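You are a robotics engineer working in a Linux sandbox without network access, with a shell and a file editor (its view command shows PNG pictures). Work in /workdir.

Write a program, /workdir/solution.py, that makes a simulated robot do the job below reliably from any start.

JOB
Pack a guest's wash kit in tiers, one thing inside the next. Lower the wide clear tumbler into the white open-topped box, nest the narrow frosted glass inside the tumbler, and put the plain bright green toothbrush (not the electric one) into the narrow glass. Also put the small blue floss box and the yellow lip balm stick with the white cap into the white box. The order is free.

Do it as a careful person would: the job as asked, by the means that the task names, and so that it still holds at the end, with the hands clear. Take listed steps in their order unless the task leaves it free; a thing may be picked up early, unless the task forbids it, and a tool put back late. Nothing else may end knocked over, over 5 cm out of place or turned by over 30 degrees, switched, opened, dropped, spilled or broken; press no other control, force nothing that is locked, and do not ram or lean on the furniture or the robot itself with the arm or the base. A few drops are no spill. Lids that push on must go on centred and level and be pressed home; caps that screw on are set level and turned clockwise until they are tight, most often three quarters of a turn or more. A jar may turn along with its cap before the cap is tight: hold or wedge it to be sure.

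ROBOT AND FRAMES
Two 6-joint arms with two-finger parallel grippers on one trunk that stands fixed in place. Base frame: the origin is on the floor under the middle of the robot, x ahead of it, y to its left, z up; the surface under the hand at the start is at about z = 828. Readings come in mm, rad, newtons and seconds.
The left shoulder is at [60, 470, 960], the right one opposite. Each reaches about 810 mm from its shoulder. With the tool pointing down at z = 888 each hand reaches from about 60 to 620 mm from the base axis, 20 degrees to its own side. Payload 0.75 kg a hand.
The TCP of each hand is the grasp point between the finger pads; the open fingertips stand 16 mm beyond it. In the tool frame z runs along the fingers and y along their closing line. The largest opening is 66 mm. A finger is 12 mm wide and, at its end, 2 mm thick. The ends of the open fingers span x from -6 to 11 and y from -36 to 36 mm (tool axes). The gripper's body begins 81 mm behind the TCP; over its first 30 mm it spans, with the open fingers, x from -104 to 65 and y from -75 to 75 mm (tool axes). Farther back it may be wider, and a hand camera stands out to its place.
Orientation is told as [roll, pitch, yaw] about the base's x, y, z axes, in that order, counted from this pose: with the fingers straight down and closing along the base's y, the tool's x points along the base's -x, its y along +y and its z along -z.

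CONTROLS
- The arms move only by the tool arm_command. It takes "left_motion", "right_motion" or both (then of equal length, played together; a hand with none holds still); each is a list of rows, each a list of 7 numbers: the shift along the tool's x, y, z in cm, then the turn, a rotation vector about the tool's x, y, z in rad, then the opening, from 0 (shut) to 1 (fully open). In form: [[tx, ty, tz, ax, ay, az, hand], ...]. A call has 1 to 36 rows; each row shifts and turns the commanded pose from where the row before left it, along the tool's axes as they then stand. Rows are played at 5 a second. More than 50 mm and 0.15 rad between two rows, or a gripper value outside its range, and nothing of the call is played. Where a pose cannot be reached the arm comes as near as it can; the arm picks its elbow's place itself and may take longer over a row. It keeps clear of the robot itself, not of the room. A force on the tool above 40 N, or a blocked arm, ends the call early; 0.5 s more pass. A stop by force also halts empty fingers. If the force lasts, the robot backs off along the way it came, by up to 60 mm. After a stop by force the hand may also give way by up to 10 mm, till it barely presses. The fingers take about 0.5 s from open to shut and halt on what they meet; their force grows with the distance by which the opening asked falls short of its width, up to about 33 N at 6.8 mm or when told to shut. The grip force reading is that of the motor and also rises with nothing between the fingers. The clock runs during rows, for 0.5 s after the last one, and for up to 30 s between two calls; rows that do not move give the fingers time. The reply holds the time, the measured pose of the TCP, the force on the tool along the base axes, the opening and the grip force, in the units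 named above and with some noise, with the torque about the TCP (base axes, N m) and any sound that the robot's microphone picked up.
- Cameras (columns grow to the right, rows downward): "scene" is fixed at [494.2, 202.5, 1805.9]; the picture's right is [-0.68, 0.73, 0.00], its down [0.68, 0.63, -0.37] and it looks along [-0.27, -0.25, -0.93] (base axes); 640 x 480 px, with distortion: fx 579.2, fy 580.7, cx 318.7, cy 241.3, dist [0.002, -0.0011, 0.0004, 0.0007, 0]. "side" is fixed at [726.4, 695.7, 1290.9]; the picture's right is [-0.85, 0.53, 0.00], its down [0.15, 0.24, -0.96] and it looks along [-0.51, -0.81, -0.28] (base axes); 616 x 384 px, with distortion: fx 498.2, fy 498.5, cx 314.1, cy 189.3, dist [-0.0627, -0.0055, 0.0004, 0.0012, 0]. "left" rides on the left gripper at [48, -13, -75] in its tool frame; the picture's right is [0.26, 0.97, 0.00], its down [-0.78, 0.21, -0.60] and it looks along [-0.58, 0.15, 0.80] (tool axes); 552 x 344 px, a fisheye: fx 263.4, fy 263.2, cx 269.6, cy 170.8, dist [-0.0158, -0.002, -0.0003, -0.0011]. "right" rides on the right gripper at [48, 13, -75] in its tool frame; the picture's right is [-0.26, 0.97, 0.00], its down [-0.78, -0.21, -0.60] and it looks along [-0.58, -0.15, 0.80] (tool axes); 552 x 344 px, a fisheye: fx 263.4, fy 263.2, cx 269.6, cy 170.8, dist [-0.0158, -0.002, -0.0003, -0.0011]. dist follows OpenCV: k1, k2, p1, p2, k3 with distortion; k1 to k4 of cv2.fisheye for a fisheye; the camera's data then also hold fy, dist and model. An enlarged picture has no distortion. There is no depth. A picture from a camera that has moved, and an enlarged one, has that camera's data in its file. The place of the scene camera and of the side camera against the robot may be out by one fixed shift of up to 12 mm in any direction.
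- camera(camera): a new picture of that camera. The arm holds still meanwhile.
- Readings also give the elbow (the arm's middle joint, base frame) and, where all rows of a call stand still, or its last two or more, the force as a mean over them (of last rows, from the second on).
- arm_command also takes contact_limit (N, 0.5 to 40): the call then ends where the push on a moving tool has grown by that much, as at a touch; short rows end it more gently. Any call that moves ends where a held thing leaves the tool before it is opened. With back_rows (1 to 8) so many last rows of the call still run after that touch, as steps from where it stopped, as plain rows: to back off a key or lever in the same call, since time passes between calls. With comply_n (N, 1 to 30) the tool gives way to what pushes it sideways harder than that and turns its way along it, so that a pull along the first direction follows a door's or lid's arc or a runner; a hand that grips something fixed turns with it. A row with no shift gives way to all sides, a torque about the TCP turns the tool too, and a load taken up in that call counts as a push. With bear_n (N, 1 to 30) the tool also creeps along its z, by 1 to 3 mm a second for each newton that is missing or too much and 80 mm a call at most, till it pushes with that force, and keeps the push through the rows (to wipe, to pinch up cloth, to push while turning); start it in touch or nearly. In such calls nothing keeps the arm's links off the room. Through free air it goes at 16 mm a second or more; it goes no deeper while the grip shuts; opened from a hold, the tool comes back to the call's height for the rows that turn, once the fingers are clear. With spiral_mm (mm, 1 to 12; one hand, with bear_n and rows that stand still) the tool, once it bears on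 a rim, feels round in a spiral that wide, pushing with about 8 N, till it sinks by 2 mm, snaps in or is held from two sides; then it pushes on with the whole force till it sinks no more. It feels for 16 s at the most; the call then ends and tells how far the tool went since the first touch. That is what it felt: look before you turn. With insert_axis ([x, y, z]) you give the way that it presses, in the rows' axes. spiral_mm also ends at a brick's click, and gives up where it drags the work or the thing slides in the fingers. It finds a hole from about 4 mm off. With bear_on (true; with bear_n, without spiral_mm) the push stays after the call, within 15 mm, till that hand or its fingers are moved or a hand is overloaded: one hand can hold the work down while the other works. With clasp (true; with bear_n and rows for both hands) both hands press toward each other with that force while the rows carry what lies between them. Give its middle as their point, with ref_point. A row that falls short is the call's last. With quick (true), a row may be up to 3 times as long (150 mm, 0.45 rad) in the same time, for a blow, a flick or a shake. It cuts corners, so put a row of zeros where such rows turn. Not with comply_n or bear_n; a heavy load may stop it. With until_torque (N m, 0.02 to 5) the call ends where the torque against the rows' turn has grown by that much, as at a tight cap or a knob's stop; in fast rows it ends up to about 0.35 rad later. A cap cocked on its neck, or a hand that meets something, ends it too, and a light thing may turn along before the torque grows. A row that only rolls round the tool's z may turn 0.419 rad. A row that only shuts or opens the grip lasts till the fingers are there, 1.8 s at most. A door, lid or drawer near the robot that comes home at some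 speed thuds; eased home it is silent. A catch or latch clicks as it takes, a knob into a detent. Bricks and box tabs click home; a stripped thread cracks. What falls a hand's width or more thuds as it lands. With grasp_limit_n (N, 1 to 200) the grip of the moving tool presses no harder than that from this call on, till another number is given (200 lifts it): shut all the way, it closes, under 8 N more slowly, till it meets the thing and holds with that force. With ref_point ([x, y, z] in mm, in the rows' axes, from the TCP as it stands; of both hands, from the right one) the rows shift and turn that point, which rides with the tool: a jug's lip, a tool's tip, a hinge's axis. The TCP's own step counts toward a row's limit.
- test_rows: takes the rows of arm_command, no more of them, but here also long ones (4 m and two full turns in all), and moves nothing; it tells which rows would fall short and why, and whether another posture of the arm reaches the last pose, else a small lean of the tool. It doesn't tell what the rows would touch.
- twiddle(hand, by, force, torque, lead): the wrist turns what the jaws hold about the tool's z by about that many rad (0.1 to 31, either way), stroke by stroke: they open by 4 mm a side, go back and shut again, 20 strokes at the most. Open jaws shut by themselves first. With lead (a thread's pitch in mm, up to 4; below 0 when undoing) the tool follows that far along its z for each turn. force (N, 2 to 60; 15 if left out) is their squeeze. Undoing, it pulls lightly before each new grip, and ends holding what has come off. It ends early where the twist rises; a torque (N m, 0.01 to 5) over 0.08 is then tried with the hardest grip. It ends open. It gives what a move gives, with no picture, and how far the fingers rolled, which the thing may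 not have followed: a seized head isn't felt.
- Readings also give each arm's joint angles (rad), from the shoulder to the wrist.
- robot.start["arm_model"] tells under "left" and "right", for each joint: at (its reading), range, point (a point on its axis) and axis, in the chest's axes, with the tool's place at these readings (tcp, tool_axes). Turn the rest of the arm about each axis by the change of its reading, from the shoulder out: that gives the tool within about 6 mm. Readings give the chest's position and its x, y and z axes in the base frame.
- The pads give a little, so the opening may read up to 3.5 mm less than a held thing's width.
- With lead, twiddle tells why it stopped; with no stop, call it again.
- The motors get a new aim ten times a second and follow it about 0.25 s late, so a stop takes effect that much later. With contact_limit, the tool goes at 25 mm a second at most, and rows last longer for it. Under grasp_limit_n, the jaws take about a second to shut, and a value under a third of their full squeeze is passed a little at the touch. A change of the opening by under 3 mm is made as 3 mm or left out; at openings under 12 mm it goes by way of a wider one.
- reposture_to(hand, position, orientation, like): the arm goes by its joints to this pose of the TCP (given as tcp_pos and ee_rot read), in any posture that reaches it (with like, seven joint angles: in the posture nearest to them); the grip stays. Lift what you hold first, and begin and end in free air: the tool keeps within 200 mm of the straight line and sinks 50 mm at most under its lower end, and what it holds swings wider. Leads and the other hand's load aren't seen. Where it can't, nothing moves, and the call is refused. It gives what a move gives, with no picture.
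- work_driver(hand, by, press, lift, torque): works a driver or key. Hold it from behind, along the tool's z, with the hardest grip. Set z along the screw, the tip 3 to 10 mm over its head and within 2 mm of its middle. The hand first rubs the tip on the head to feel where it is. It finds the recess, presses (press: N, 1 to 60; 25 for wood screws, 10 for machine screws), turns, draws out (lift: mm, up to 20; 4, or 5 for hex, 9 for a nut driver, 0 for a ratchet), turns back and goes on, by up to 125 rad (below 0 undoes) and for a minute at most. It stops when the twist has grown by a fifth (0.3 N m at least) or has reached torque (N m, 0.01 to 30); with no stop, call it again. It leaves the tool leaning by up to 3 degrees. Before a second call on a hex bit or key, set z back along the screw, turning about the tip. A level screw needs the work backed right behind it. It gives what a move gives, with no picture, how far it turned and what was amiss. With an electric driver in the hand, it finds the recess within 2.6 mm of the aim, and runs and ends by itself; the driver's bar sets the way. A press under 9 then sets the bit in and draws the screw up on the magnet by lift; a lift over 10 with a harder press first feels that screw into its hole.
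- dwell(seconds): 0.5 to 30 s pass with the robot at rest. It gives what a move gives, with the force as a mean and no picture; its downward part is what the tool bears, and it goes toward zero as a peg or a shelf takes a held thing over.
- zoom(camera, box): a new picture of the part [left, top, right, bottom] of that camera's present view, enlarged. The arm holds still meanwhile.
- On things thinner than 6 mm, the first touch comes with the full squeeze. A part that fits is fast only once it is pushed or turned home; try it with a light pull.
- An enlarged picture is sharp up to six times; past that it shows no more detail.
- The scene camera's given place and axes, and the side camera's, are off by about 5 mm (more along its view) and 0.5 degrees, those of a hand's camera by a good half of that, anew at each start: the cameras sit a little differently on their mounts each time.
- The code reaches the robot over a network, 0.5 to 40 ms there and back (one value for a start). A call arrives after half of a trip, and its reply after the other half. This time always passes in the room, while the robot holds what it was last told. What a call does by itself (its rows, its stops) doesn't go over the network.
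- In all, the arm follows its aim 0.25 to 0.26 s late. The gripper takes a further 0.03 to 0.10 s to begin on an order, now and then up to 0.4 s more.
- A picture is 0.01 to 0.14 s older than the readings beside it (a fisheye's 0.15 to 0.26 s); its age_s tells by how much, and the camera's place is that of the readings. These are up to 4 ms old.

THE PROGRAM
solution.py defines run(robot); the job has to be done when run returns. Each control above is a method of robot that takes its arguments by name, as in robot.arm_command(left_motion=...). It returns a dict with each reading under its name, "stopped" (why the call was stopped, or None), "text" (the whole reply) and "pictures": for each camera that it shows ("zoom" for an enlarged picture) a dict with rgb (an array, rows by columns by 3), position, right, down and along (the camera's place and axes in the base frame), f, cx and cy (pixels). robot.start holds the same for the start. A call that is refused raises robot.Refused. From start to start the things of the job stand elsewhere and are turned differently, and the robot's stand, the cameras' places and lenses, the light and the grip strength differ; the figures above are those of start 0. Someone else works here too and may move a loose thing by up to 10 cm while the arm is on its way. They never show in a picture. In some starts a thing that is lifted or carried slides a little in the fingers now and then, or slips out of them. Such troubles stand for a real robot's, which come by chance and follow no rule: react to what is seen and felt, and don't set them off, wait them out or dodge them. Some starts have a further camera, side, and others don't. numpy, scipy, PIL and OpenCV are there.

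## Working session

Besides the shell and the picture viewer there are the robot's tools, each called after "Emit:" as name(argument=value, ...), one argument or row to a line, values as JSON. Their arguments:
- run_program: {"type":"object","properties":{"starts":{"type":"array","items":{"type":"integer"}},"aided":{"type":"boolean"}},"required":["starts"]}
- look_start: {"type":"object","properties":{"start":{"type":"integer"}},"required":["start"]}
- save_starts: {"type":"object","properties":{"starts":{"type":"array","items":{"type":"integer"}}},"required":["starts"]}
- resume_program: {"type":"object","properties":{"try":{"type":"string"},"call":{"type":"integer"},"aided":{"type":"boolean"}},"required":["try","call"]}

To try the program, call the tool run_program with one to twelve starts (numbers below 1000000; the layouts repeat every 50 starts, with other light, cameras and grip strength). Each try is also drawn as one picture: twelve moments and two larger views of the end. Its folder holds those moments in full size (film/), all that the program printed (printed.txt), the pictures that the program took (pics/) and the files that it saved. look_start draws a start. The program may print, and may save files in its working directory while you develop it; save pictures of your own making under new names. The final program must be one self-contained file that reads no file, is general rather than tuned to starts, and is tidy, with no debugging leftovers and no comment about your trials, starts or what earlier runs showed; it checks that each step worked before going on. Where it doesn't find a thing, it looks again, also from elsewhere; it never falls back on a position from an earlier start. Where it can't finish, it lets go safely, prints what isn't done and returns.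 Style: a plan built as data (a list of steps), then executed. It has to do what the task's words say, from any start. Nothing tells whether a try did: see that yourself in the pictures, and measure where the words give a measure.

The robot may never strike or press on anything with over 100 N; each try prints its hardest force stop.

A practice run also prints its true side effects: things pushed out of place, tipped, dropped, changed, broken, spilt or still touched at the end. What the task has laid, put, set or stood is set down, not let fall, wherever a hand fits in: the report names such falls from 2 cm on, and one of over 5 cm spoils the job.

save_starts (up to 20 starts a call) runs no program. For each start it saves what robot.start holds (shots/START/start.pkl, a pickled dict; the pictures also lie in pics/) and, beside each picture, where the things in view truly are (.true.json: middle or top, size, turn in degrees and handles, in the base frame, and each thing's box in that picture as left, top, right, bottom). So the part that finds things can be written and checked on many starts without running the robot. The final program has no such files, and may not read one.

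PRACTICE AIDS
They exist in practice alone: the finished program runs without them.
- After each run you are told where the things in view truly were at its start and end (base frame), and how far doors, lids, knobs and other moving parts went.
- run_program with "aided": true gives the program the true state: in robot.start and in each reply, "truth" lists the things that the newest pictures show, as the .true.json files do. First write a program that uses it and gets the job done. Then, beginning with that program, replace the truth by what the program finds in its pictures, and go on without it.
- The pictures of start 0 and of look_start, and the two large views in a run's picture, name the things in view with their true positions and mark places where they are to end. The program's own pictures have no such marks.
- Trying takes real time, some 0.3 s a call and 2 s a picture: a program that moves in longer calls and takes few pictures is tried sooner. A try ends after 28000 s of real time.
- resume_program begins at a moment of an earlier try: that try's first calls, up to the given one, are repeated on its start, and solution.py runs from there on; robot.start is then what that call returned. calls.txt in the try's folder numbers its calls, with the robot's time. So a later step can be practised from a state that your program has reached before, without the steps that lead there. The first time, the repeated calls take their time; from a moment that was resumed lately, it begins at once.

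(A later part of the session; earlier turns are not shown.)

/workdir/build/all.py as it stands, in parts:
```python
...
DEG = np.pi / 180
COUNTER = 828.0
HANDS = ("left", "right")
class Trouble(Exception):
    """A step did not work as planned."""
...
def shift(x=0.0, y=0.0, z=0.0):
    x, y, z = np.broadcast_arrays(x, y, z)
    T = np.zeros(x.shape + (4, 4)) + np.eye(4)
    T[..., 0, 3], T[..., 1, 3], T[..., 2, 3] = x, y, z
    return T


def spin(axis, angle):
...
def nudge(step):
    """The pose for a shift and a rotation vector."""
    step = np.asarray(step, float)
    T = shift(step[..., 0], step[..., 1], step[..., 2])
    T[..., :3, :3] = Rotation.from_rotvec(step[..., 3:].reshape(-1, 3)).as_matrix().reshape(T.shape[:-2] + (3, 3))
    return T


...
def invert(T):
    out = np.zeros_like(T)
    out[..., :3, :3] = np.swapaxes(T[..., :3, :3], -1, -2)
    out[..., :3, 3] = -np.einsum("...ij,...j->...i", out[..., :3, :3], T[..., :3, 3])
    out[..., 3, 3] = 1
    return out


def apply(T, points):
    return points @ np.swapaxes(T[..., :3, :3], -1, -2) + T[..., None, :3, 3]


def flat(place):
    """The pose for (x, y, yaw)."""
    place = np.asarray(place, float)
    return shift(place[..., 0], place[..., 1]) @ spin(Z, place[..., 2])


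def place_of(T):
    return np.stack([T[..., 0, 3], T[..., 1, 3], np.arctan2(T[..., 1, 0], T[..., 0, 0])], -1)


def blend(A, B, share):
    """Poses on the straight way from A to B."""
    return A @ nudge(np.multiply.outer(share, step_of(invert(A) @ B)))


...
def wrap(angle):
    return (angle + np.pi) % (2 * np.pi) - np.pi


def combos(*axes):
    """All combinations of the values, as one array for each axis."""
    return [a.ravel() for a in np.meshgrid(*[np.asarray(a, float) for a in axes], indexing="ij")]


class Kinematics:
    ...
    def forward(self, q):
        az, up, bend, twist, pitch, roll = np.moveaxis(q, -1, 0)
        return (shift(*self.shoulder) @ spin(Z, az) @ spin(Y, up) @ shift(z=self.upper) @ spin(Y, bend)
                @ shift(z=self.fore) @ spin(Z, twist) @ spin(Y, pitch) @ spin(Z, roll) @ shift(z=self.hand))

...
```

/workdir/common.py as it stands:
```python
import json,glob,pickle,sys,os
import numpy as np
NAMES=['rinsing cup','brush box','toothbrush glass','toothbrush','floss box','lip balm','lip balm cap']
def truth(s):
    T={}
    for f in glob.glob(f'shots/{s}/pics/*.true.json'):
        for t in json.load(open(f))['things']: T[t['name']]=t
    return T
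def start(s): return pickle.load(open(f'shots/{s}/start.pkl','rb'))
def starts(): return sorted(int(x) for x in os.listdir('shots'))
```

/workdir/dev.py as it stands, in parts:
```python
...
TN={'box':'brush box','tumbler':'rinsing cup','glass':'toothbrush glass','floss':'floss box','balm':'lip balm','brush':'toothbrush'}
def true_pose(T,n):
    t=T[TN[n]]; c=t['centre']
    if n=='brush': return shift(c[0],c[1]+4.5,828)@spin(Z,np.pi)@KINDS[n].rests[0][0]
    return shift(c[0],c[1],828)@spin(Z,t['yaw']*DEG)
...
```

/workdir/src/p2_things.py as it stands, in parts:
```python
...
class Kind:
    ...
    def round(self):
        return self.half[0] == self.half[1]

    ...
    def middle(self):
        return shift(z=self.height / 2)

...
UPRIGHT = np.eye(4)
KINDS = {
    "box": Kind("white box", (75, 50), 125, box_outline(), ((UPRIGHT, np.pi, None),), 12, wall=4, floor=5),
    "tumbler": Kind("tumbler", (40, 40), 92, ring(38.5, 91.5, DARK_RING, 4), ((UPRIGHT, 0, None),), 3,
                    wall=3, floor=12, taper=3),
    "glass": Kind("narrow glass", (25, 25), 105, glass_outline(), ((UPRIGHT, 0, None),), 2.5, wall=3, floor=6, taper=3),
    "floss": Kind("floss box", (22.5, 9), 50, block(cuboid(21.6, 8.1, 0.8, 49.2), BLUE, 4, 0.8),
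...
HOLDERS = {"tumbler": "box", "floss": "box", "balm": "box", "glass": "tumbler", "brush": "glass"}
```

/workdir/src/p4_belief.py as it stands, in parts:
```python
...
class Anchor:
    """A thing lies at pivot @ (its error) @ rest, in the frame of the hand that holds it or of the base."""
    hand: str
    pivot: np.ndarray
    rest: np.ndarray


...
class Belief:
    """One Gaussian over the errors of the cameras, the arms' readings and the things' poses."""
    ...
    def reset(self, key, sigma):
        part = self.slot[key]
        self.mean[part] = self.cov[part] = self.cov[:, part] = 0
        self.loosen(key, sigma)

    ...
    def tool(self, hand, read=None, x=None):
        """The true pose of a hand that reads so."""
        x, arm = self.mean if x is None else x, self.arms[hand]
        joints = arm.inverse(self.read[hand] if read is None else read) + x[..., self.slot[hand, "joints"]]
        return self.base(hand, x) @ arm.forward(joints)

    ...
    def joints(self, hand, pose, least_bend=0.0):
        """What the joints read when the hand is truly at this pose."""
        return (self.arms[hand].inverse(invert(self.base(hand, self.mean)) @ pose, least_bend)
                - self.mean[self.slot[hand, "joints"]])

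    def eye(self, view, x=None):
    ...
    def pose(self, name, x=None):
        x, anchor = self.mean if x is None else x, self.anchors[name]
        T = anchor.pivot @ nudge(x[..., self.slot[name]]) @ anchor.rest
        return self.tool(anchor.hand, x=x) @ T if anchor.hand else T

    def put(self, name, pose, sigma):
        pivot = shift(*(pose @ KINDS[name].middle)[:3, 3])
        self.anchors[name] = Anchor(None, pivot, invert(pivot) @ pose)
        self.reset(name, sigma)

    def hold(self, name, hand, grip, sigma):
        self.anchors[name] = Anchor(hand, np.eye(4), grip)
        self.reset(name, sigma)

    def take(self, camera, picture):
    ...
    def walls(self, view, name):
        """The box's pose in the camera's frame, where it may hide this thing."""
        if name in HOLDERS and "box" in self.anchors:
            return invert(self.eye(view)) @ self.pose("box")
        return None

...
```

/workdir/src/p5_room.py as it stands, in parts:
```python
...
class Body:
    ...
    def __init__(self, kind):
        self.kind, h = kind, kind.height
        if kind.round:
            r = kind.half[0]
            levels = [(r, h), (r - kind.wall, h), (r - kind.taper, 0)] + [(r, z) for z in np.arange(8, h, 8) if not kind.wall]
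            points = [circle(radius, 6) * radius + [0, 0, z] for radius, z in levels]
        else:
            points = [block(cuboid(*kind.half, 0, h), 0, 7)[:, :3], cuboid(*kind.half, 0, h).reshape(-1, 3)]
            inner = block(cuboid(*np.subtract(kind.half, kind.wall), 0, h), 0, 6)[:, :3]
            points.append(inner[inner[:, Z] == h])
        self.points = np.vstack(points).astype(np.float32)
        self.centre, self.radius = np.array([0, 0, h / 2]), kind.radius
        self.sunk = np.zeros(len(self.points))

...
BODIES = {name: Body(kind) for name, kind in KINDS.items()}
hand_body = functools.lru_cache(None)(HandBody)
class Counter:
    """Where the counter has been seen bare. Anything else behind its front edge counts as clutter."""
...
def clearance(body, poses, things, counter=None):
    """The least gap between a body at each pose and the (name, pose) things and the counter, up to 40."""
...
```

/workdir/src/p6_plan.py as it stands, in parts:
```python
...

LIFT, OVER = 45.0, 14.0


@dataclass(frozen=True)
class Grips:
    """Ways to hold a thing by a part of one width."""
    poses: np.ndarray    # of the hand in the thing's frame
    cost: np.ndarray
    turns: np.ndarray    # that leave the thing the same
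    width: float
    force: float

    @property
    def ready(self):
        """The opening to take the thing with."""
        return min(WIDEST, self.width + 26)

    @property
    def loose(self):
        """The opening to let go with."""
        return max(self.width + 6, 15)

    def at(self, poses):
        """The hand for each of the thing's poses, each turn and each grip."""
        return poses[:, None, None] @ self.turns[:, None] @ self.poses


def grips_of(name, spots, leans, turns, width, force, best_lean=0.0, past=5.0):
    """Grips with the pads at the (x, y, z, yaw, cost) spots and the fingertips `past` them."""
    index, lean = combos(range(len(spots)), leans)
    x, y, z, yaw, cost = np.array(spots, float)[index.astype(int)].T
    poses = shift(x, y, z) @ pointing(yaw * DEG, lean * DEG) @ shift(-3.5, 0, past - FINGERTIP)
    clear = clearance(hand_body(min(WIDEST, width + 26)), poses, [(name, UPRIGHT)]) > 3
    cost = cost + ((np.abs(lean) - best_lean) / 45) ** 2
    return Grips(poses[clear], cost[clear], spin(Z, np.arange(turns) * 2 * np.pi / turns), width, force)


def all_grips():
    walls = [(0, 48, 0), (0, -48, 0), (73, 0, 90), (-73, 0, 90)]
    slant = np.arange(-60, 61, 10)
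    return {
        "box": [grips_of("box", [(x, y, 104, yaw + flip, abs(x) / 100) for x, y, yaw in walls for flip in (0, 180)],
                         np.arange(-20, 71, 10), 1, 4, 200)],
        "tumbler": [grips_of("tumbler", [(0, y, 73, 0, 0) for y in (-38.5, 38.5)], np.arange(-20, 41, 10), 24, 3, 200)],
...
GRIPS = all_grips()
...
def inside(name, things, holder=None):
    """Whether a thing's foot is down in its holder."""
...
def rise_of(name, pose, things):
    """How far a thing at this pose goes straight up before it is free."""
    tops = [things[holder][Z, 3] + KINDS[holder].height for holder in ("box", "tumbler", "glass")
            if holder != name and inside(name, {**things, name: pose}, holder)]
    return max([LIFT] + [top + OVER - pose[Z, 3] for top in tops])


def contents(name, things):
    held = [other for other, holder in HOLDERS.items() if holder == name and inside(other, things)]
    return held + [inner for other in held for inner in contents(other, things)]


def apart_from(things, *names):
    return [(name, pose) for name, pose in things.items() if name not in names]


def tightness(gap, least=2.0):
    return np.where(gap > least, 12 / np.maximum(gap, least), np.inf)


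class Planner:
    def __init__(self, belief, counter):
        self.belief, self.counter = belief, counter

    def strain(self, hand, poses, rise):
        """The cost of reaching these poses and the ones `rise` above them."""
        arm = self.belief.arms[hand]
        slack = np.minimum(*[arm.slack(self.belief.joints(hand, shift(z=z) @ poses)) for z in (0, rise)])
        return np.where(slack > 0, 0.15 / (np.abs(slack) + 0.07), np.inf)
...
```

View /workdir/v/a.png

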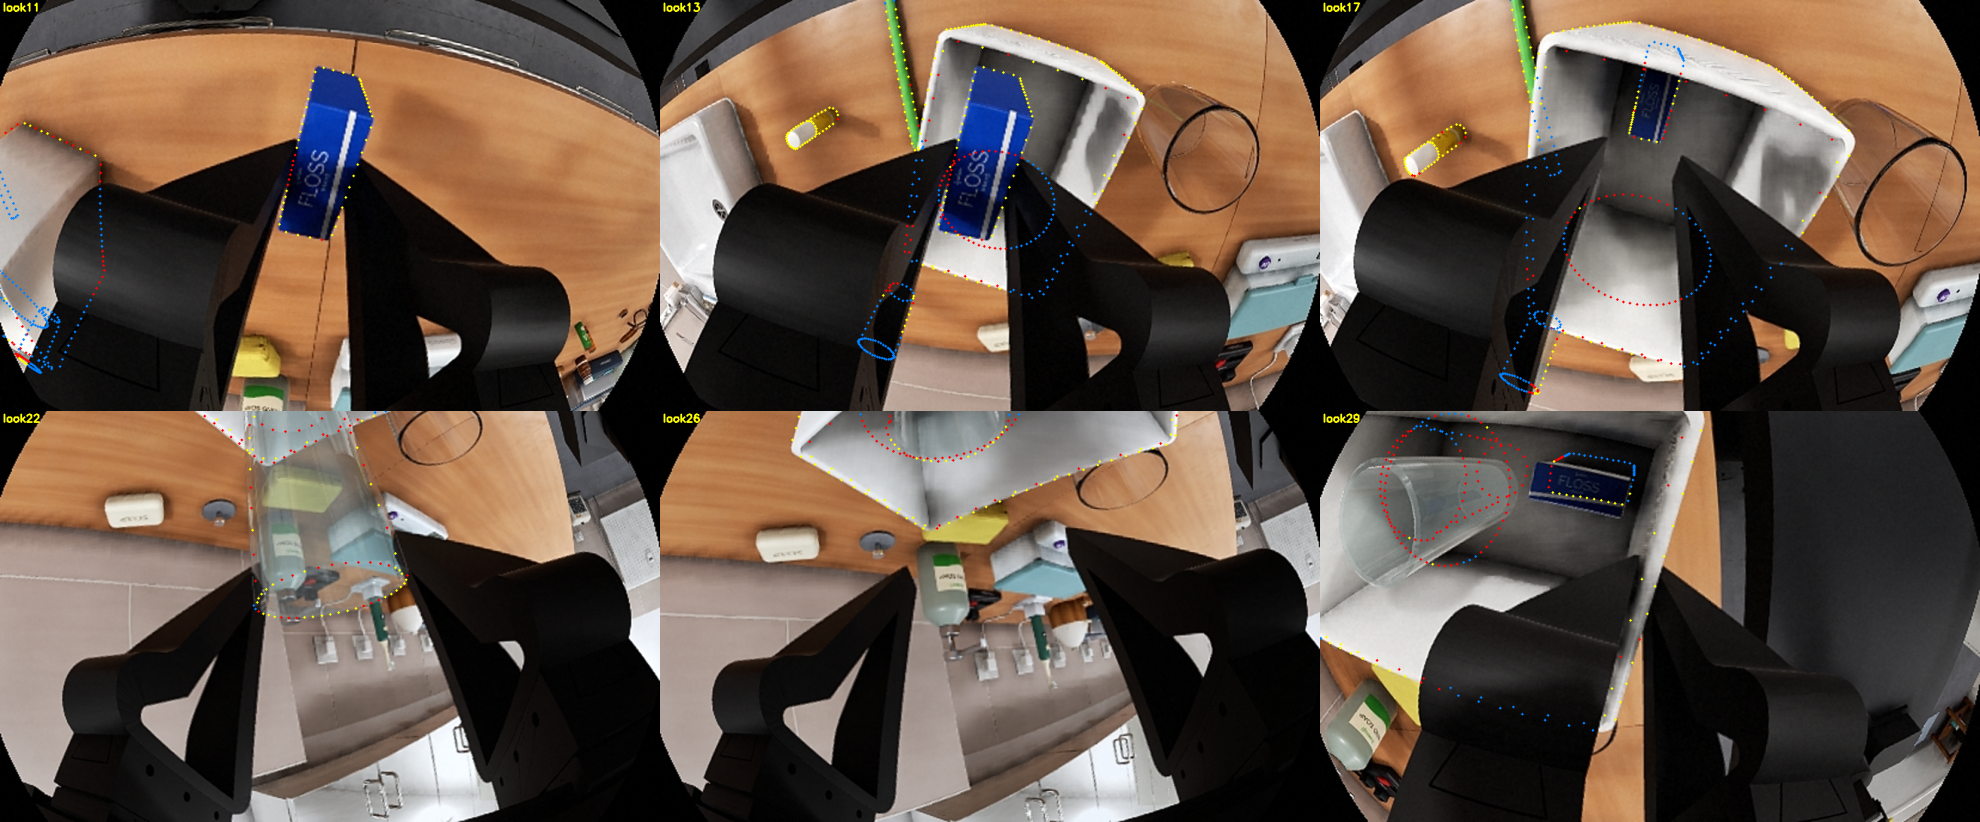

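```bash
cd /workdir; python3 - <<'E'
s=open('src/p4_belief.py').read()
s=s.replace('''    """A thing lies at pivot @ (its error) @ rest, in the frame of the hand that holds it or of the base."""
    hand: str
''','''    """A thing lies at pivot @ (its error) @ rest, in the frame of the hand or thing that bears it, or of the base."""
    bearer: str
''')
s=s.replace('''        T = anchor.pivot @ nudge(x[..., self.slot[name]]) @ anchor.rest
        return self.tool(anchor.hand, x=x) @ T if anchor.hand else T

    def put(self, name, pose, sigma):
        pivot = shift(*(pose @ KINDS[name].middle)[:3, 3])
        self.anchors[name] = Anchor(None, pivot, invert(pivot) @ pose)
        self.reset(name, sigma)

    def hold(self, name, hand, grip, sigma):
        self.anchors[name] = Anchor(hand, np.eye(4), grip)
        self.reset(name, sigma)
''','''        return self.frame(anchor.bearer, x) @ anchor.pivot @ nudge(x[..., self.slot[name]]) @ anchor.rest

    def frame(self, bearer, x=None):
        return self.tool(bearer, x=x) if bearer in HANDS else self.pose(bearer, x) if bearer else UPRIGHT

    def put(self, name, pose, sigma, bearer=None):
        """Note a thing at this pose; its error turns about the TCP if a hand bears it, else about its middle."""
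        pose = invert(self.frame(bearer)) @ pose
        pivot = UPRIGHT if bearer in HANDS else shift(*(pose @ KINDS[name].middle)[:3, 3])
        self.anchors[name] = Anchor(bearer, pivot, invert(pivot) @ pose)
        self.reset(name, sigma)

    def known(self, name):
        """Whether it is known where a thing and whatever bears it are."""
        bearer = self.anchors[name].bearer if name in self.anchors else name
        return bearer != name and (bearer not in KINDS or self.known(bearer))

    def things(self):
        return {name: self.pose(name) for name in KINDS if self.known(name)}

    def borne_by(self, bearer):
        return [name for name in KINDS if name in self.anchors and self.anchors[name].bearer == bearer]
''')
s=s.replace('''if name in HOLDERS and "box" in self.anchors:''','''if name in HOLDERS and self.known("box"):''')
open('src/p4_belief.py','w').write(s)
s=open('src/p2_things.py').read()
s=s.replace("wall=4, floor=5)","wall=4, floor=4)")
open('src/p2_things.py','w').write(s)

s=open('src/p6_plan.py').read()
s=s[:s.index('class Planner:')]
s=s.replace("LIFT, OVER = 45.0, 14.0","LIFT, OVER = 35.0, 16.0\nRELAY = 6.0")
s=s.replace('''@dataclass
class Move:''','''@dataclass
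class Step:
    """Set a thing down at one of the targets, given in its holder's frame or, without a holder, on the counter."""
    name: str
    holder: str
    targets: np.ndarray
    costs: np.ndarray
    words: str

    def poses(self, things):
        return things[self.holder] @ self.targets if self.holder else self.targets


def packing(name, end):
    """The step that packs a thing, with the tumbler at this end (1 or -1) of the box."""
    holder = HOLDERS[name]
    if name == "tumbler":
        targets, costs = shift([26.0 * end]), [0]
    elif name == "floss":    # tipped a little, so that its foot goes to a side while the hand stays in the middle
        along, side, high = combos([-44, -41], [-1, 1], [0, 4, 8])
        targets, costs = shift(along * end, 17 * side, high + 1) @ spin(X, 8 * DEG * side), high / 4
    elif name == "balm":
        along, side, high = combos([-56, -49, -42, -35, -28], [-3, 0, 3], [0, 20])
        targets, costs = shift(along * end, side, high), high / 4
    else:
        targets, costs = shift([0.0]), [0]
    return Step(name, holder, shift(z=KINDS[holder].floor) @ targets, np.array(costs, float),
                f"put the {KINDS[name].title} into the {KINDS[holder].title}")


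def setting(name, pose, words):
    return Step(name, None, pose[None], np.zeros(1), words)


def homing(home):
    x, y, yaw = combos([-20, -10, 0], [-16, 0, 16], np.array([-10, 0, 10]) * DEG)
    return Step("box", None, shift(x, y) @ home @ spin(Z, yaw), (x * x + y * y) / 400 + (yaw / 0.2) ** 2, "put the white box back")


@dataclass
class Move:''')
s+='''def after(move, things):
    """Where the things are once a move is made."""
    change = move.target @ invert(things[move.name])
    return {**things, **{name: change @ things[name] for name in [move.name] + contents(move.name, things)}}


class Planner:
    def __init__(self, belief, counter):
        self.belief, self.counter = belief, counter

    def strain(self, hand, poses, rise):
        """The cost of reaching these poses and the ones `rise` above them."""
        arm = self.belief.arms[hand]
        slack = np.minimum(*[arm.slack(self.belief.joints(hand, shift(z=z) @ poses)) for z in (0, rise)])
        return np.where(slack > 0, 0.15 / (np.abs(slack) + 0.07), np.inf)

    def crowding(self, cost, poses, opening, others, on_counter=True):
        """The cost with that added of what the hand comes close to on its way straight down."""
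        gap = np.full(cost.shape, 40.0)
        for z in (0, 12, 30, 55):
            left = np.isfinite(cost) & (gap > 2)
            gap[left] = np.minimum(gap[left], clearance(hand_body(opening), shift(z=z) @ poses[left], others,
                                                        self.counter if on_counter else None))
        return cost + tightness(gap)

    def taking(self, name, hand, grips, things):
        """The cost of taking a thing by each grip, and the turn for it."""
        poses = grips.at(things[name][None])[0]
        cost = self.strain(hand, poses, rise_of(name, things[name], things)) + grips.cost
        cost = self.crowding(cost, poses, grips.ready, apart_from(things, name))
        return cost.min(0), cost.argmin(0)

    def leaving(self, step, hand, grips, things, cost=0.0):
        """The cost of setting a thing down, for each of the step's targets, each turn and each grip."""
        targets, others = step.poses(things), apart_from(things, step.name, *contents(step.name, things))
        snug = tightness(clearance(BODIES[step.name], shift(z=9) @ targets, others) + 3)
        poses = grips.at(targets)
        cost = cost + (step.costs + snug)[:, None, None] + self.strain(hand, poses, rise_of(step.name, targets[0], things))
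        return self.crowding(cost, poses, grips.loose, others)

    def move(self, step, things):
        """The best way for one hand to do a step, or None."""
        found, name = [], step.name
        for hand, grips in itertools.product(HANDS, GRIPS[name]):
            take, turn = self.taking(name, hand, grips, things)
            total = self.leaving(step, hand, grips, things, take)
            for n in np.flatnonzero(np.isfinite(total.min((0, 1)))):
                k, t = np.unravel_index(total[..., n].argmin(), total.shape[:2])
                first, target = grips.turns[turn[n]], step.poses(things)[k] @ grips.turns[t]
                found.append(Move(name, hand, grips, first @ grips.poses[n], target @ invert(first), total[k, t, n]))
        for move in sorted(found, key=lambda move: move.cost)[:5]:
            start, end = (shift(z=rise_of(name, pose, things)) @ pose @ move.grip for pose in (things[name], move.target))
            if self.route(move.hand, start, end, things, move.grips.width, name, invert(move.grip)) is not None:
                return move
        return None

    def route(self, hand, start, end, things, opening, name=None, in_hand=None):
        """Joint readings up from one pose, across and down to the other, with the named thing in hand; or None."""
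        arm, best = self.belief.arms[hand], (6.0, None)
        others = apart_from(things, name, *contents(name, things))
        for extra in (0, 25, 55, 90, 140, 200):
            height = max(start[Z, 3], end[Z, 3]) + extra
            lanes = [shift(z=np.linspace(0, height - T[Z, 3], 9)) @ T for T in (start, end)]
            up, down = (self.belief.joints(hand, lane, 0.36) for lane in lanes)
            across = np.linspace(up[-1], down[-1], 40)
            if name == "box":
                across = self.belief.joints(hand, blend(lanes[0][-1], lanes[1][-1], np.linspace(0, 1, 40)), 0.36)
            path = np.clip(np.vstack([up, across, down[::-1]]), arm.LOW - 0.12, arm.HIGH + 0.04)
            poses = self.belief.tool(hand, arm.forward(path))
            gaps = clearance(hand_body(round(opening)), poses, others, self.counter)
            if name:
                gaps = np.minimum(gaps, clearance(BODIES[name], poses @ in_hand, others, self.counter))
            if name == "box" and ((poses @ in_hand)[:, Z, Z].min() < np.cos(8 * DEG) or np.abs(np.diff(path, axis=0)).max() > 0.4):
                continue
            ends = np.min([np.linalg.norm(poses[:, :3, 3] - T[:3, 3], axis=1) for T in (start, end)], 0)
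            gap = (gaps + np.clip(12 - 0.2 * ends, 0, 12)).min()
            best = max(best, (min(gap, 24) - 0.03 * extra, path), key=lambda item: item[0])
            if gap > 24:
                break
        return best[1]

    def spots(self, name, things, yaws, gap):
        """Free places on the counter for a thing to stand, and the cost of each."""
        poses = shift(z=COUNTER) @ flat(np.stack(combos(np.arange(240, 641, 20), np.arange(-380, 481, 20), yaws), 1))
        foot = BODIES[name].points[BODIES[name].points[:, Z] < 1]
        room = self.counter.at(self.counter.room, apply(poses, foot)).min(1)
        poses, room = poses[room > 8], room[room > 8]
        apart = clearance(BODIES[name], poses, apart_from(things, name, *contents(name, things)))
        return poses[apart > gap], tightness(np.minimum(apart, room + 12))[apart > gap]

    def aside(self, name, things):
        """The step that stands a thing on any free place."""
        poses, costs = self.spots(name, things, [0] if KINDS[name].round else np.arange(0, np.pi, 0.52), 20)
        costs = costs + np.linalg.norm(poses[:, :2, 3] - things[name][:2, 3], axis=1) / 100
        best = np.argsort(costs)[:150]
        return Step(name, None, poses[best], costs[best], f"set the {KINDS[name].title} down")

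    def relay(self, step, things):
        """Two steps with their moves that do this one by way of a place on the counter, or None."""
        name, cost = step.name, 0
        spots, cost = self.spots(name, things, [0] if KINDS[name].round else np.arange(0, np.pi, 0.52), 25)
        there, on = np.full((2, len(spots)), np.inf)
        for hand, grips in itertools.product(HANDS, GRIPS[name]):
            ends = np.array([self.taking(name, hand, grips, things)[0], self.leaving(step, hand, grips, things, grips.cost).min((0, 1))])
            used = np.isfinite(ends).any(0)
            if used.any():
                strain = self.strain(hand, spots[:, None, None] @ grips.turns[::2, None] @ grips.poses[used], LIFT).min(1)
                there, on = np.minimum([there, on], (strain + ends[:, None, used]).min(2))
        for spot in distinct(spots, cost + there + on, 4):
            first = setting(name, spot, f"move the {KINDS[name].title} within reach")
            move = self.move(first, things)
            onward = move and self.move(step, after(move, things))
            if onward:
                return [(first, move), (step, onward)]
        return None

    def rehearse(self, steps, things):
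        """These steps with relays added where needed, and their cost; or None."""
        plan, cost = [], 0.0
        for step in steps:
            move = self.move(step, things)
            ways = [(step, move)] if move else step.name not in ("box", "brush") and self.relay(step, things)
            if not ways:
                return None
            for part, move in ways:
                plan, cost, things = plan + [part], cost + move.cost + 2, after(move, things)
        return plan, cost

    def filling(self, stations, name, end, things):
        """Roughly, the cost of packing a thing while the box stands at each of the stations."""
        step, best = packing(name, end), np.full(len(stations), np.inf)
        model = {"box": UPRIGHT, "tumbler": packing("tumbler", end).targets[0]}
        for grips in GRIPS[name]:
            poses = grips.at(step.poses(model))
            fit = self.crowding(np.zeros(poses.shape[:3]) + step.costs[:, None, None], poses, grips.loose, apart_from(model, name), False)
            k, t, n = np.nonzero(np.isfinite(fit) & (fit == fit.min(0)) & (fit < fit.min() + 3))
            for hand in HANDS if len(n) else ():
                take = np.minimum(self.taking(name, hand, grips, things)[0], RELAY + grips.cost)
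                strain = self.strain(hand, stations[:, None] @ poses[k, t, n], rise_of(name, step.poses(model)[0], model))
                best = np.minimum(best, (strain + fit[k, t, n] + take[n]).min(1))
        return best

    def stations(self, things, home, todo):
        """Places for the box to be filled at, the best first, as (pose or None for where it is, the tumbler's end)."""
        poses, base = self.spots("box", things, place_of(things["box"])[2] + np.arange(-90, 91, 15) * DEG, 14)
        grips, carry = GRIPS["box"][0], np.full(len(poses), np.inf)
        for hand in HANDS:
            take = self.taking("box", hand, grips, things)[0]
            used = np.isfinite(take)
            strain = self.strain(hand, poses[:, None] @ grips.poses[used], LIFT) + take[used]
            carry = np.minimum(carry, strain.min(1, initial=np.inf))
        base = np.append(0, base + 4 + 2 * carry + np.linalg.norm(poses[:, :2, 3] - home[:2, 3], axis=1) / 150)
        poses, options = np.concatenate([things["box"][None], poses]), []
        for end in [tumbler_end(things)] if inside("tumbler", things) else (1, -1):
            cost = base.copy()
            for name, count in (("floss", 4000), ("balm", 800), ("tumbler", 500), ("glass", 300)):
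                if name in todo:
                    cost[np.argsort(cost)[count:]] = np.inf
                    left = np.isfinite(cost)
                    extra = self.filling(poses[left], name, end, things)
                    if name == "glass":
                        extra = np.minimum(extra, self.filling(home[None], name, end, things))
                    cost[left] += extra
            options += [(cost[i], i, end) for i in distinct(poses, cost, 6, True)]
        return [(poses[i] if i else None, end) for _, i, end in sorted(options)]

    def plan(self, things, home):
        """The list of steps that are left. The box is filled where the hands reach down into it, then put back."""
        todo = [name for name in ("tumbler", "floss", "balm", "glass", "brush") if not inside(name, things)]
        for station, end in self.stations(things, home, todo):
            fetch = [] if station is None else [setting("box", station, "bring the white box within reach")]
            back = [] if station is None and at_home(things["box"], home) else [homing(home)]
            plans = []
            for late in [("brush",), ("glass", "brush")][:1 + bool(back and "glass" in todo)]:
                steps = (fetch + [packing(name, end) for name in todo if name not in late] + back
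                         + [packing(name, end) for name in todo if name in late])
                plans.append(self.rehearse(steps, things))
            if any(plans):
                return min(filter(None, plans), key=lambda plan: plan[1])[0]
        raise Trouble("no way was found to do the steps that are left")


def distinct(poses, cost, count, indices=False):
    """The cheapest few poses that differ clearly from each other."""
    cost, places, picked = cost.copy(), place_of(poses), []
    while len(picked) < count and np.isfinite(cost).any():
        picked.append(cost.argmin())
        change = places - places[picked[-1]]
        cost[np.hypot(np.hypot(change[:, 0], change[:, 1]), 100 * wrap(change[:, 2])) < 45] = np.inf
    return picked if indices else poses[picked]


def tumbler_end(things):
    return 1 if (invert(things["box"]) @ things["tumbler"])[X, 3] > 0 else -1


def at_home(box, home):
    x, y, yaw = place_of(invert(home) @ box)
    return np.hypot(x, y) < 38 and abs(yaw) < 20 * DEG
'''
open('src/p6_plan.py','w').write(s)
s=open('src/p5_room.py').read()
s=s.replace("self.sunk = np.zeros(len(self.points))","self.sunk = np.full(len(self.points), 10.0)")
open('src/p5_room.py','w').write(s)
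E
cat > t9.py <<'E'
from dev import *
from common import *
def setup(s):
    st=start(s); T=truth(s); b=Belief(st); c=Counter()
    if any(TN[n] not in T for n in KINDS): return None
    th={n:true_pose(T,n) for n in KINDS}
    edge=th['brush'][0,3]-152; P=c.cells
    bare=(P[...,0]>edge)&(P[...,0]<edge+470)&(P[...,1]>min(th['balm'][1,3]-170,th['glass'][1,3]-40))&(P[...,1]<480)
    for n,t in T.items():
        if n not in TN.values() and 'cap' not in n and 'size' in t and 'foot_top_z' in t and t['foot_top_z'][0]>820:
            q=apply(invert(flat([*t['centre'][:2],t['yaw']*DEG])),P); bare&=~((abs(q[...,0])<t['size'][0]/2+4)&(abs(q[...,1])<t['size'][1]/2+4))
    bare&=~((P[...,0]>edge+290)&(P[...,1]>th['brush'][1,3]+210))
    c.bare=bare.astype(np.uint8); o=c.bare.copy(); o[P[:,0,0]<edge+20]=1
    c.room,c.apart=(c.CELL*(cv2.distanceTransform(m,cv2.DIST_L2,5)-.5) for m in (c.bare,o))
    return b,c,th
def describe(P,plan,th):
    out=[]
    for st in plan:
        m=P.move(st,th); pl=place_of(m.target)
        out.append(f"{st.name[:3]}{'' if st.holder else '@%d,%d'%tuple(pl[:2])}{',%d'%(pl[2]/DEG) if st.name=='box' else ''} {m.hand[0]}{np.arccos(-m.grip[2,2])/DEG:.0f}:{m.cost:.0f}"); th=after(m,th)
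    return ' | '.join(out)
if __name__=='__main__':
  for s in map(int,sys.argv[1:]):
    x=setup(s)
    if not x: print(s,'missing'); continue
    b,c,th=x; P=Planner(b,c); t0=time.time()
    try: plan=P.plan(th,th['box']); print(s,f'{time.time()-t0:.0f}s',describe(P,plan,th),flush=True)
    except Trouble as e: print(s,f'{time.time()-t0:.0f}s',e,flush=True)
E
export OMP_NUM_THREADS=1 OPENBLAS_NUM_THREADS=1; (timeout 550 python3 t9.py 0 1 2 3 4 5 > v/o1.txt 2>&1 & timeout 550 python3 t9.py 6 7 8 9 10 11 > v/o2.txt 2>&1; wait); cat v/o1.txt v/o2.txt
```

```text
0 15s no way was found to do the steps that are left
1 19s no way was found to do the steps that are left
2 21s no way was found to do the steps that are left
3 19s no way was found to do the steps that are left
4 20s no way was found to do the steps that are left
5 27s no way was found to do the steps that are left
6 2s no way was found to do the steps that are left
7 15s no way was found to do the steps that are left
8 30s no way was found to do the steps that are left
9 26s no way was found to do the steps that are left
10 21s no way was found to do the steps that are left
11 21s no way was found to do the steps that are left
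```

```bash
cd /workdir; cat > t10.py <<'E'
from t9 import *
for s in map(int,sys.argv[1:]):
    b,c,th=setup(s); P=Planner(b,c); home=th['box']; todo=['tumbler','floss','balm','glass','brush']
    t0=time.time(); S=P.stations(th,home,todo); print(s,len(S),'%.0fs'%(time.time()-t0),'take box',[P.taking('box',h,GRIPS['box'][0],th)[0].min().round(1) for h in HANDS])
    for station,end in S[:3]:
        steps=([setting('box',station,'')] if station is not None else [])+[packing(n,end) for n in todo[:4]]+[homing(home),packing('brush',end)]
        t=th; line=''
        for st in steps:
            m=P.move(st,t); w=[(st,m)] if m else st.name not in('box','brush') and P.relay(st,t)
            if not w:
                line+=f' {st.name} FAIL '+str([(P.taking(st.name,h,g,t)[0].min().round(1),P.leaving(st,h,g,t).min().round(1)) for h in HANDS for g in GRIPS[st.name][:1]]).replace('np.float64','')
                m=Move(st.name,0,0,0,st.poses(t)[0],0); t=after(m,t); continue
            for p,m in w: line+=f' {st.name[:3]} {m.hand[0]}{np.arccos(-m.grip[2,2])/DEG:.0f}:{m.cost:.0f}'; t=after(m,t)
        print('  ',None if station is None else place_of(station)*[1,1,1/DEG],end,line)
E
python3 t10.py 0 1 6
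```

```text
0 12 3s take box [np.float64(0.8), np.float64(2.2)]
   [440. 240. -93.] -1  box l10:2 tum l0:3 flo l0:7 balm FAIL [((1.1), (inf)), ((0.5), (inf))] gla r40:2 gla l10:3 box FAIL [((1.5), (0.8)), ((inf), (1.0))] bru r70:3
   [440. 240.  87.] 1  box l20:2 tum l0:3 flo l0:7 balm FAIL [((1.1), (inf)), ((0.5), (inf))] gla r40:2 gla l10:3 box l20:2 bru r70:4
   [440. 240. -93.] 1  box l10:2 tum l0:3 flo l0:7 balm FAIL [((1.1), (inf)), ((0.5), (inf))] gla r40:2 gla l0:4 box l10:3 bru r70:4
1 12 2s take box [np.float64(0.8), np.float64(1.0)]
   [360. 240. -96.] -1  box l10:2 tum l0:3 flo l0:10 balm FAIL [((2.0), (inf)), ((0.5), (inf))] gla r20:2 gla l10:3 box l20:3 bru r70:4
   [360. 240.  99.] 1  box l20:2 tum l0:3 flo l10:9 balm FAIL [((2.0), (inf)), ((0.5), (inf))] gla r20:2 gla l10:3 box l20:5 bru r70:3
   [360. 240. -96.] 1  box l10:2 tum l0:3 flo l0:10 balm FAIL [((2.0), (inf)), ((0.5), (inf))] gla r20:2 gla l10:4 box l30:4 bru r70:4
6 1 2s take box [np.float64(inf), np.float64(2.2)]
   [420. -40.   3.] 1  box r50:3 tumbler FAIL [((0.5), (inf)), ((inf), (4.0))] flo r50:5 flo r0:7 balm FAIL [((inf), (inf)), ((0.5), (inf))] gla r30:4 box FAIL [((2.0), (4.0)), ((1.6), (1.2))] bru r70:4
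```

```bash
cd /workdir; python3 - <<'E'
s=open('src/p6_plan.py').read()
s=s.replace('''def after(move, things):
    """Where the things are once a move is made."""
    change = move.target @ invert(things[move.name])
''','''def standing(pose):
    return shift(z=pose[Z, 3]) @ flat(place_of(pose))


def after(move, things):
    """Where the things are once a move is made."""
    change = standing(move.target) @ invert(things[move.name])
''')
s=s.replace('''        along, side, high = combos([-44, -41], [-1, 1], [0, 4, 8])
        targets, costs = shift(along * end, 17 * side, high + 1) @ spin(X, 8 * DEG * side), high / 4''','''        along, side, high = combos([-43], [-1, 1], [3, 6, 9])
        targets, costs = shift(along * end, 21 * side, high) @ spin(X, 10 * DEG * side), high / 6''')
open('src/p6_plan.py','w').write(s)
E
export OMP_NUM_THREADS=1 OPENBLAS_NUM_THREADS=1; (timeout 570 python3 t9.py $(seq 0 19) > v/o1.txt 2>&1 & timeout 570 python3 t9.py $(seq 20 39) > v/o2.txt 2>&1; wait); cat v/o1.txt v/o2.txt
```

```text
0 5s box@440,240,-93 l10:2 | tum l0:3 | flo l0:7 | bal l30:10 | box@502,63,-3 l10:5 | gla@320,80 r40:2 | gla l30:7 | bru l70:3
1 5s box@360,240,-96 l10:2 | tum l0:3 | flo l0:10 | bal l40:11 | gla@320,40 r20:2 | gla l10:3 | box@444,19,-171 l10:4 | bru r70:4
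2 5s box@340,-20,94 r20:2 | tum l20:5 | flo@360,180 l30:2 | flo l0:7 | bal r30:10 | gla r30:4 | box@472,-55,49 l40:4 | bru r70:4
3 5s box@480,260,100 l40:2 | tum l0:3 | flo l0:7 | bal l40:11 | box@498,31,160 l10:5 | gla@320,0 r10:1 | gla l30:6 | bru r70:4
4 4s box@460,-200,154 r30:2 | tum r10:3 | flo r0:7 | bal r10:9 | box@497,-29,-130 r0:7 | gla r30:6 | bru r70:3
5 6s box@500,-260,134 r40:2 | tum r0:3 | flo@320,-20 l10:1 | flo r0:7 | bal r0:9 | gla r20:4 | box@543,-13,-166 r30:5 | bru r70:4
6 3s no way was found to do the steps that are left
7 4s box@400,180,-78 l40:4 | tum l0:3 | flo l0:11 | bal l40:10 | gla@400,40 r40:3 | gla l10:4 | box@621,44,-168 l40:5 | bru l70:4
8 7s box@480,-240,-124 r40:3 | tum r0:3 | flo@320,-20 l10:1 | flo r0:7 | bal r10:9 | gla r10:4 | box@596,-60,-94 r40:3 | bru r70:4
9 8s box@360,40,177 l40:2 | tum l10:3 | flo l0:7 | bal@300,140 l50:3 | bal l10:9 | gla r30:4 | box@540,64,162 l20:3 | bru l60:4
10 7s box@520,-220,-110 r30:3 | tum r10:4 | flo@320,0 l0:1 | flo r0:7 | bal r0:9 | gla r20:4 | box@559,-44,-155 r30:7 | bru r70:4
11 12s box@400,140,-92 l40:2 | tum l0:3 | flo@460,400 l10:2 | flo l0:7 | bal@460,340 l40:3 | bal l0:9 | gla@380,-80 r0:2 | gla l30:4 | box@577,64,-2 l20:6 | bru l70:4
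12 6s box@440,-220,-74 r30:2 | tum r0:3 | flo r0:8 | bal r0:9 | gla r20:4 | box@513,-63,-59 r30:4 | bru r70:4
13 6s box@480,-240,6 r20:2 | tum@380,20 l0:1 | tum r0:3 | flo@360,-20 l20:2 | flo r0:7 | bal r10:10 | gla r40:7 | box@567,-128,97 r20:4 | bru r70:3
14 4s tum l0:3 | flo l0:7 | bal l20:12 | gla r40:6 | bru l70:3
15 10s box@440,180,33 l40:2 | tum l0:3 | flo l0:7 | bal l40:11 | gla@320,0 r10:1 | gla l20:4 | box@561,38,4 l30:4 | bru l70:4
16 12s box@380,100,-143 r40:3 | tum l0:3 | flo@460,420 l30:2 | flo l0:7 | bal@300,0 r20:1 | bal l0:9 | gla@320,-40 r10:1 | gla l20:4 | box@527,-34,167 l40:7 | bru r70:4
17 10s box@320,220,-122 l30:2 | tum l0:3 | flo l0:8 | bal l30:10 | gla@260,40 r10:2 | gla l10:3 | box@494,-11,177 l30:4 | bru r70:3
18 2s no way was found to do the steps that are left
19 12s box@360,180,62 r50:4 | tum@460,320 l0:2 | tum l0:3 | flo l0:10 | bal@320,20 r10:1 | bal l0:9 | gla@320,40 r20:2 | gla l10:4 | box@566,-20,2 l40:5 | bru r70:4
20 6s box@400,-200,171 r30:2 | tum@320,60 l0:1 | tum r10:3 | flo@320,-80 l20:2 | flo r0:7 | bal r10:9 | box@559,-72,-153 r30:6 | gla r30:7 | bru r70:4
21 7s box@380,-240,-11 r20:2 | tum@340,20 l0:1 | tum r0:3 | flo@320,0 l10:1 | flo r0:7 | bal r10:10 | gla r10:4 | box@378,23,8 r40:5 | bru r60:4
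22 9s box@380,80,138 l20:2 | tum l0:3 | flo@460,380 l20:3 | flo l0:7 | bal@320,0 r20:2 | bal l0:9 | gla r40:6 | box@476,25,168 l10:3 | bru r70:4
23 5s box@320,60,-176 r30:2 | tum l0:3 | flo l0:7 | bal l30:11 | gla r30:4 | box@501,10,-161 l30:4 | bru l70:3
24 7s box@400,60,-101 l40:3 | tum l10:4 | flo l0:7 | bal@380,180 l50:4 | bal l10:9 | gla r30:7 | box@570,20,-66 l40:7 | bru r70:4
25 7s box@320,-240,-7 r30:3 | tum@360,20 l0:1 | tum r0:3 | flo r0:7 | bal r10:10 | gla r0:4 | box@545,-73,-67 r30:4 | bru r70:4
26 12s box@380,-240,-5 r30:2 | tum@460,0 l20:2 | tum r20:5 | flo@320,0 l10:1 | flo r0:7 | bal r10:10 | gla r0:4 | box@521,-25,70 r20:4 | bru r70:4
27 5s box@360,0,-176 l40:3 | tum l20:5 | flo l0:7 | bal r20:12 | gla r30:4 | box@563,-4,134 r40:5 | bru r70:4
28 8s box@460,300,-16 l30:3 | tum l0:3 | flo l0:7 | bal@320,20 r10:1 | bal l0:9 | gla@320,60 r30:2 | gla l10:3 | box@571,58,13 l30:4 | bru l70:4
29 32s box@460,200,-89 l50:3 | tum l0:3 | flo l0:7 | bal@320,20 r10:2 | bal l0:9 | gla l40:7 | box@579,-2,-84 l40:6 | bru r70:4
30 11s box@400,120,-96 l40:2 | tum l0:3 | flo@460,380 l30:6 | flo l0:7 | bal@260,0 r0:1 | bal l0:9 | box@469,-25,-60 l40:6 | gla r30:5 | bru r70:3
31 6s no way was found to do the steps that are left
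32 4s box@360,0,4 r20:2 | tum l20:5 | flo l0:11 | bal r20:12 | gla r30:4 | box@441,-24,4 r20:3 | bru r70:4
33 5s box@340,0,-97 r30:2 | tum l10:4 | flo l0:7 | bal r30:10 | box@532,-73,-67 r30:5 | gla r40:6 | bru r70:4
34 7s box@420,-280,144 r20:2 | tum r0:3 | flo@280,-20 l10:1 | flo r0:7 | bal r10:9 | box@450,-6,-141 r10:4 | gla r30:6 | bru r70:3
35 5s box@480,-200,75 r40:4 | tum r10:4 | flo r0:7 | bal r10:9 | gla r20:5 | box@596,-17,90 r40:4 | bru r70:4
36 5s box@440,180,-148 l20:2 | tum l0:3 | flo l0:8 | bal l40:11 | gla@320,40 r20:2 | gla l10:3 | box@509,43,-163 l40:5 | bru r70:4
37 9s box@440,260,33 l20:2 | tum l0:3 | flo l0:7 | bal@360,40 r20:2 | bal l0:9 | gla@380,60 r30:2 | gla l10:3 | box@446,11,4 l40:5 | bru r70:3
38 10s box@460,260,171 l30:4 | tum l0:3 | flo@460,380 l10:3 | flo l0:10 | bal@320,40 r10:2 | bal l0:9 | gla@320,60 r30:2 | gla l10:3 | box@558,57,-108 l40:7 | bru l70:4
39 8s box@380,40,172 r30:2 | tum l10:4 | flo l0:10 | bal@300,140 l50:3 | bal l10:9 | gla r30:5 | box@533,-59,157 r30:3 | bru r70:3
```

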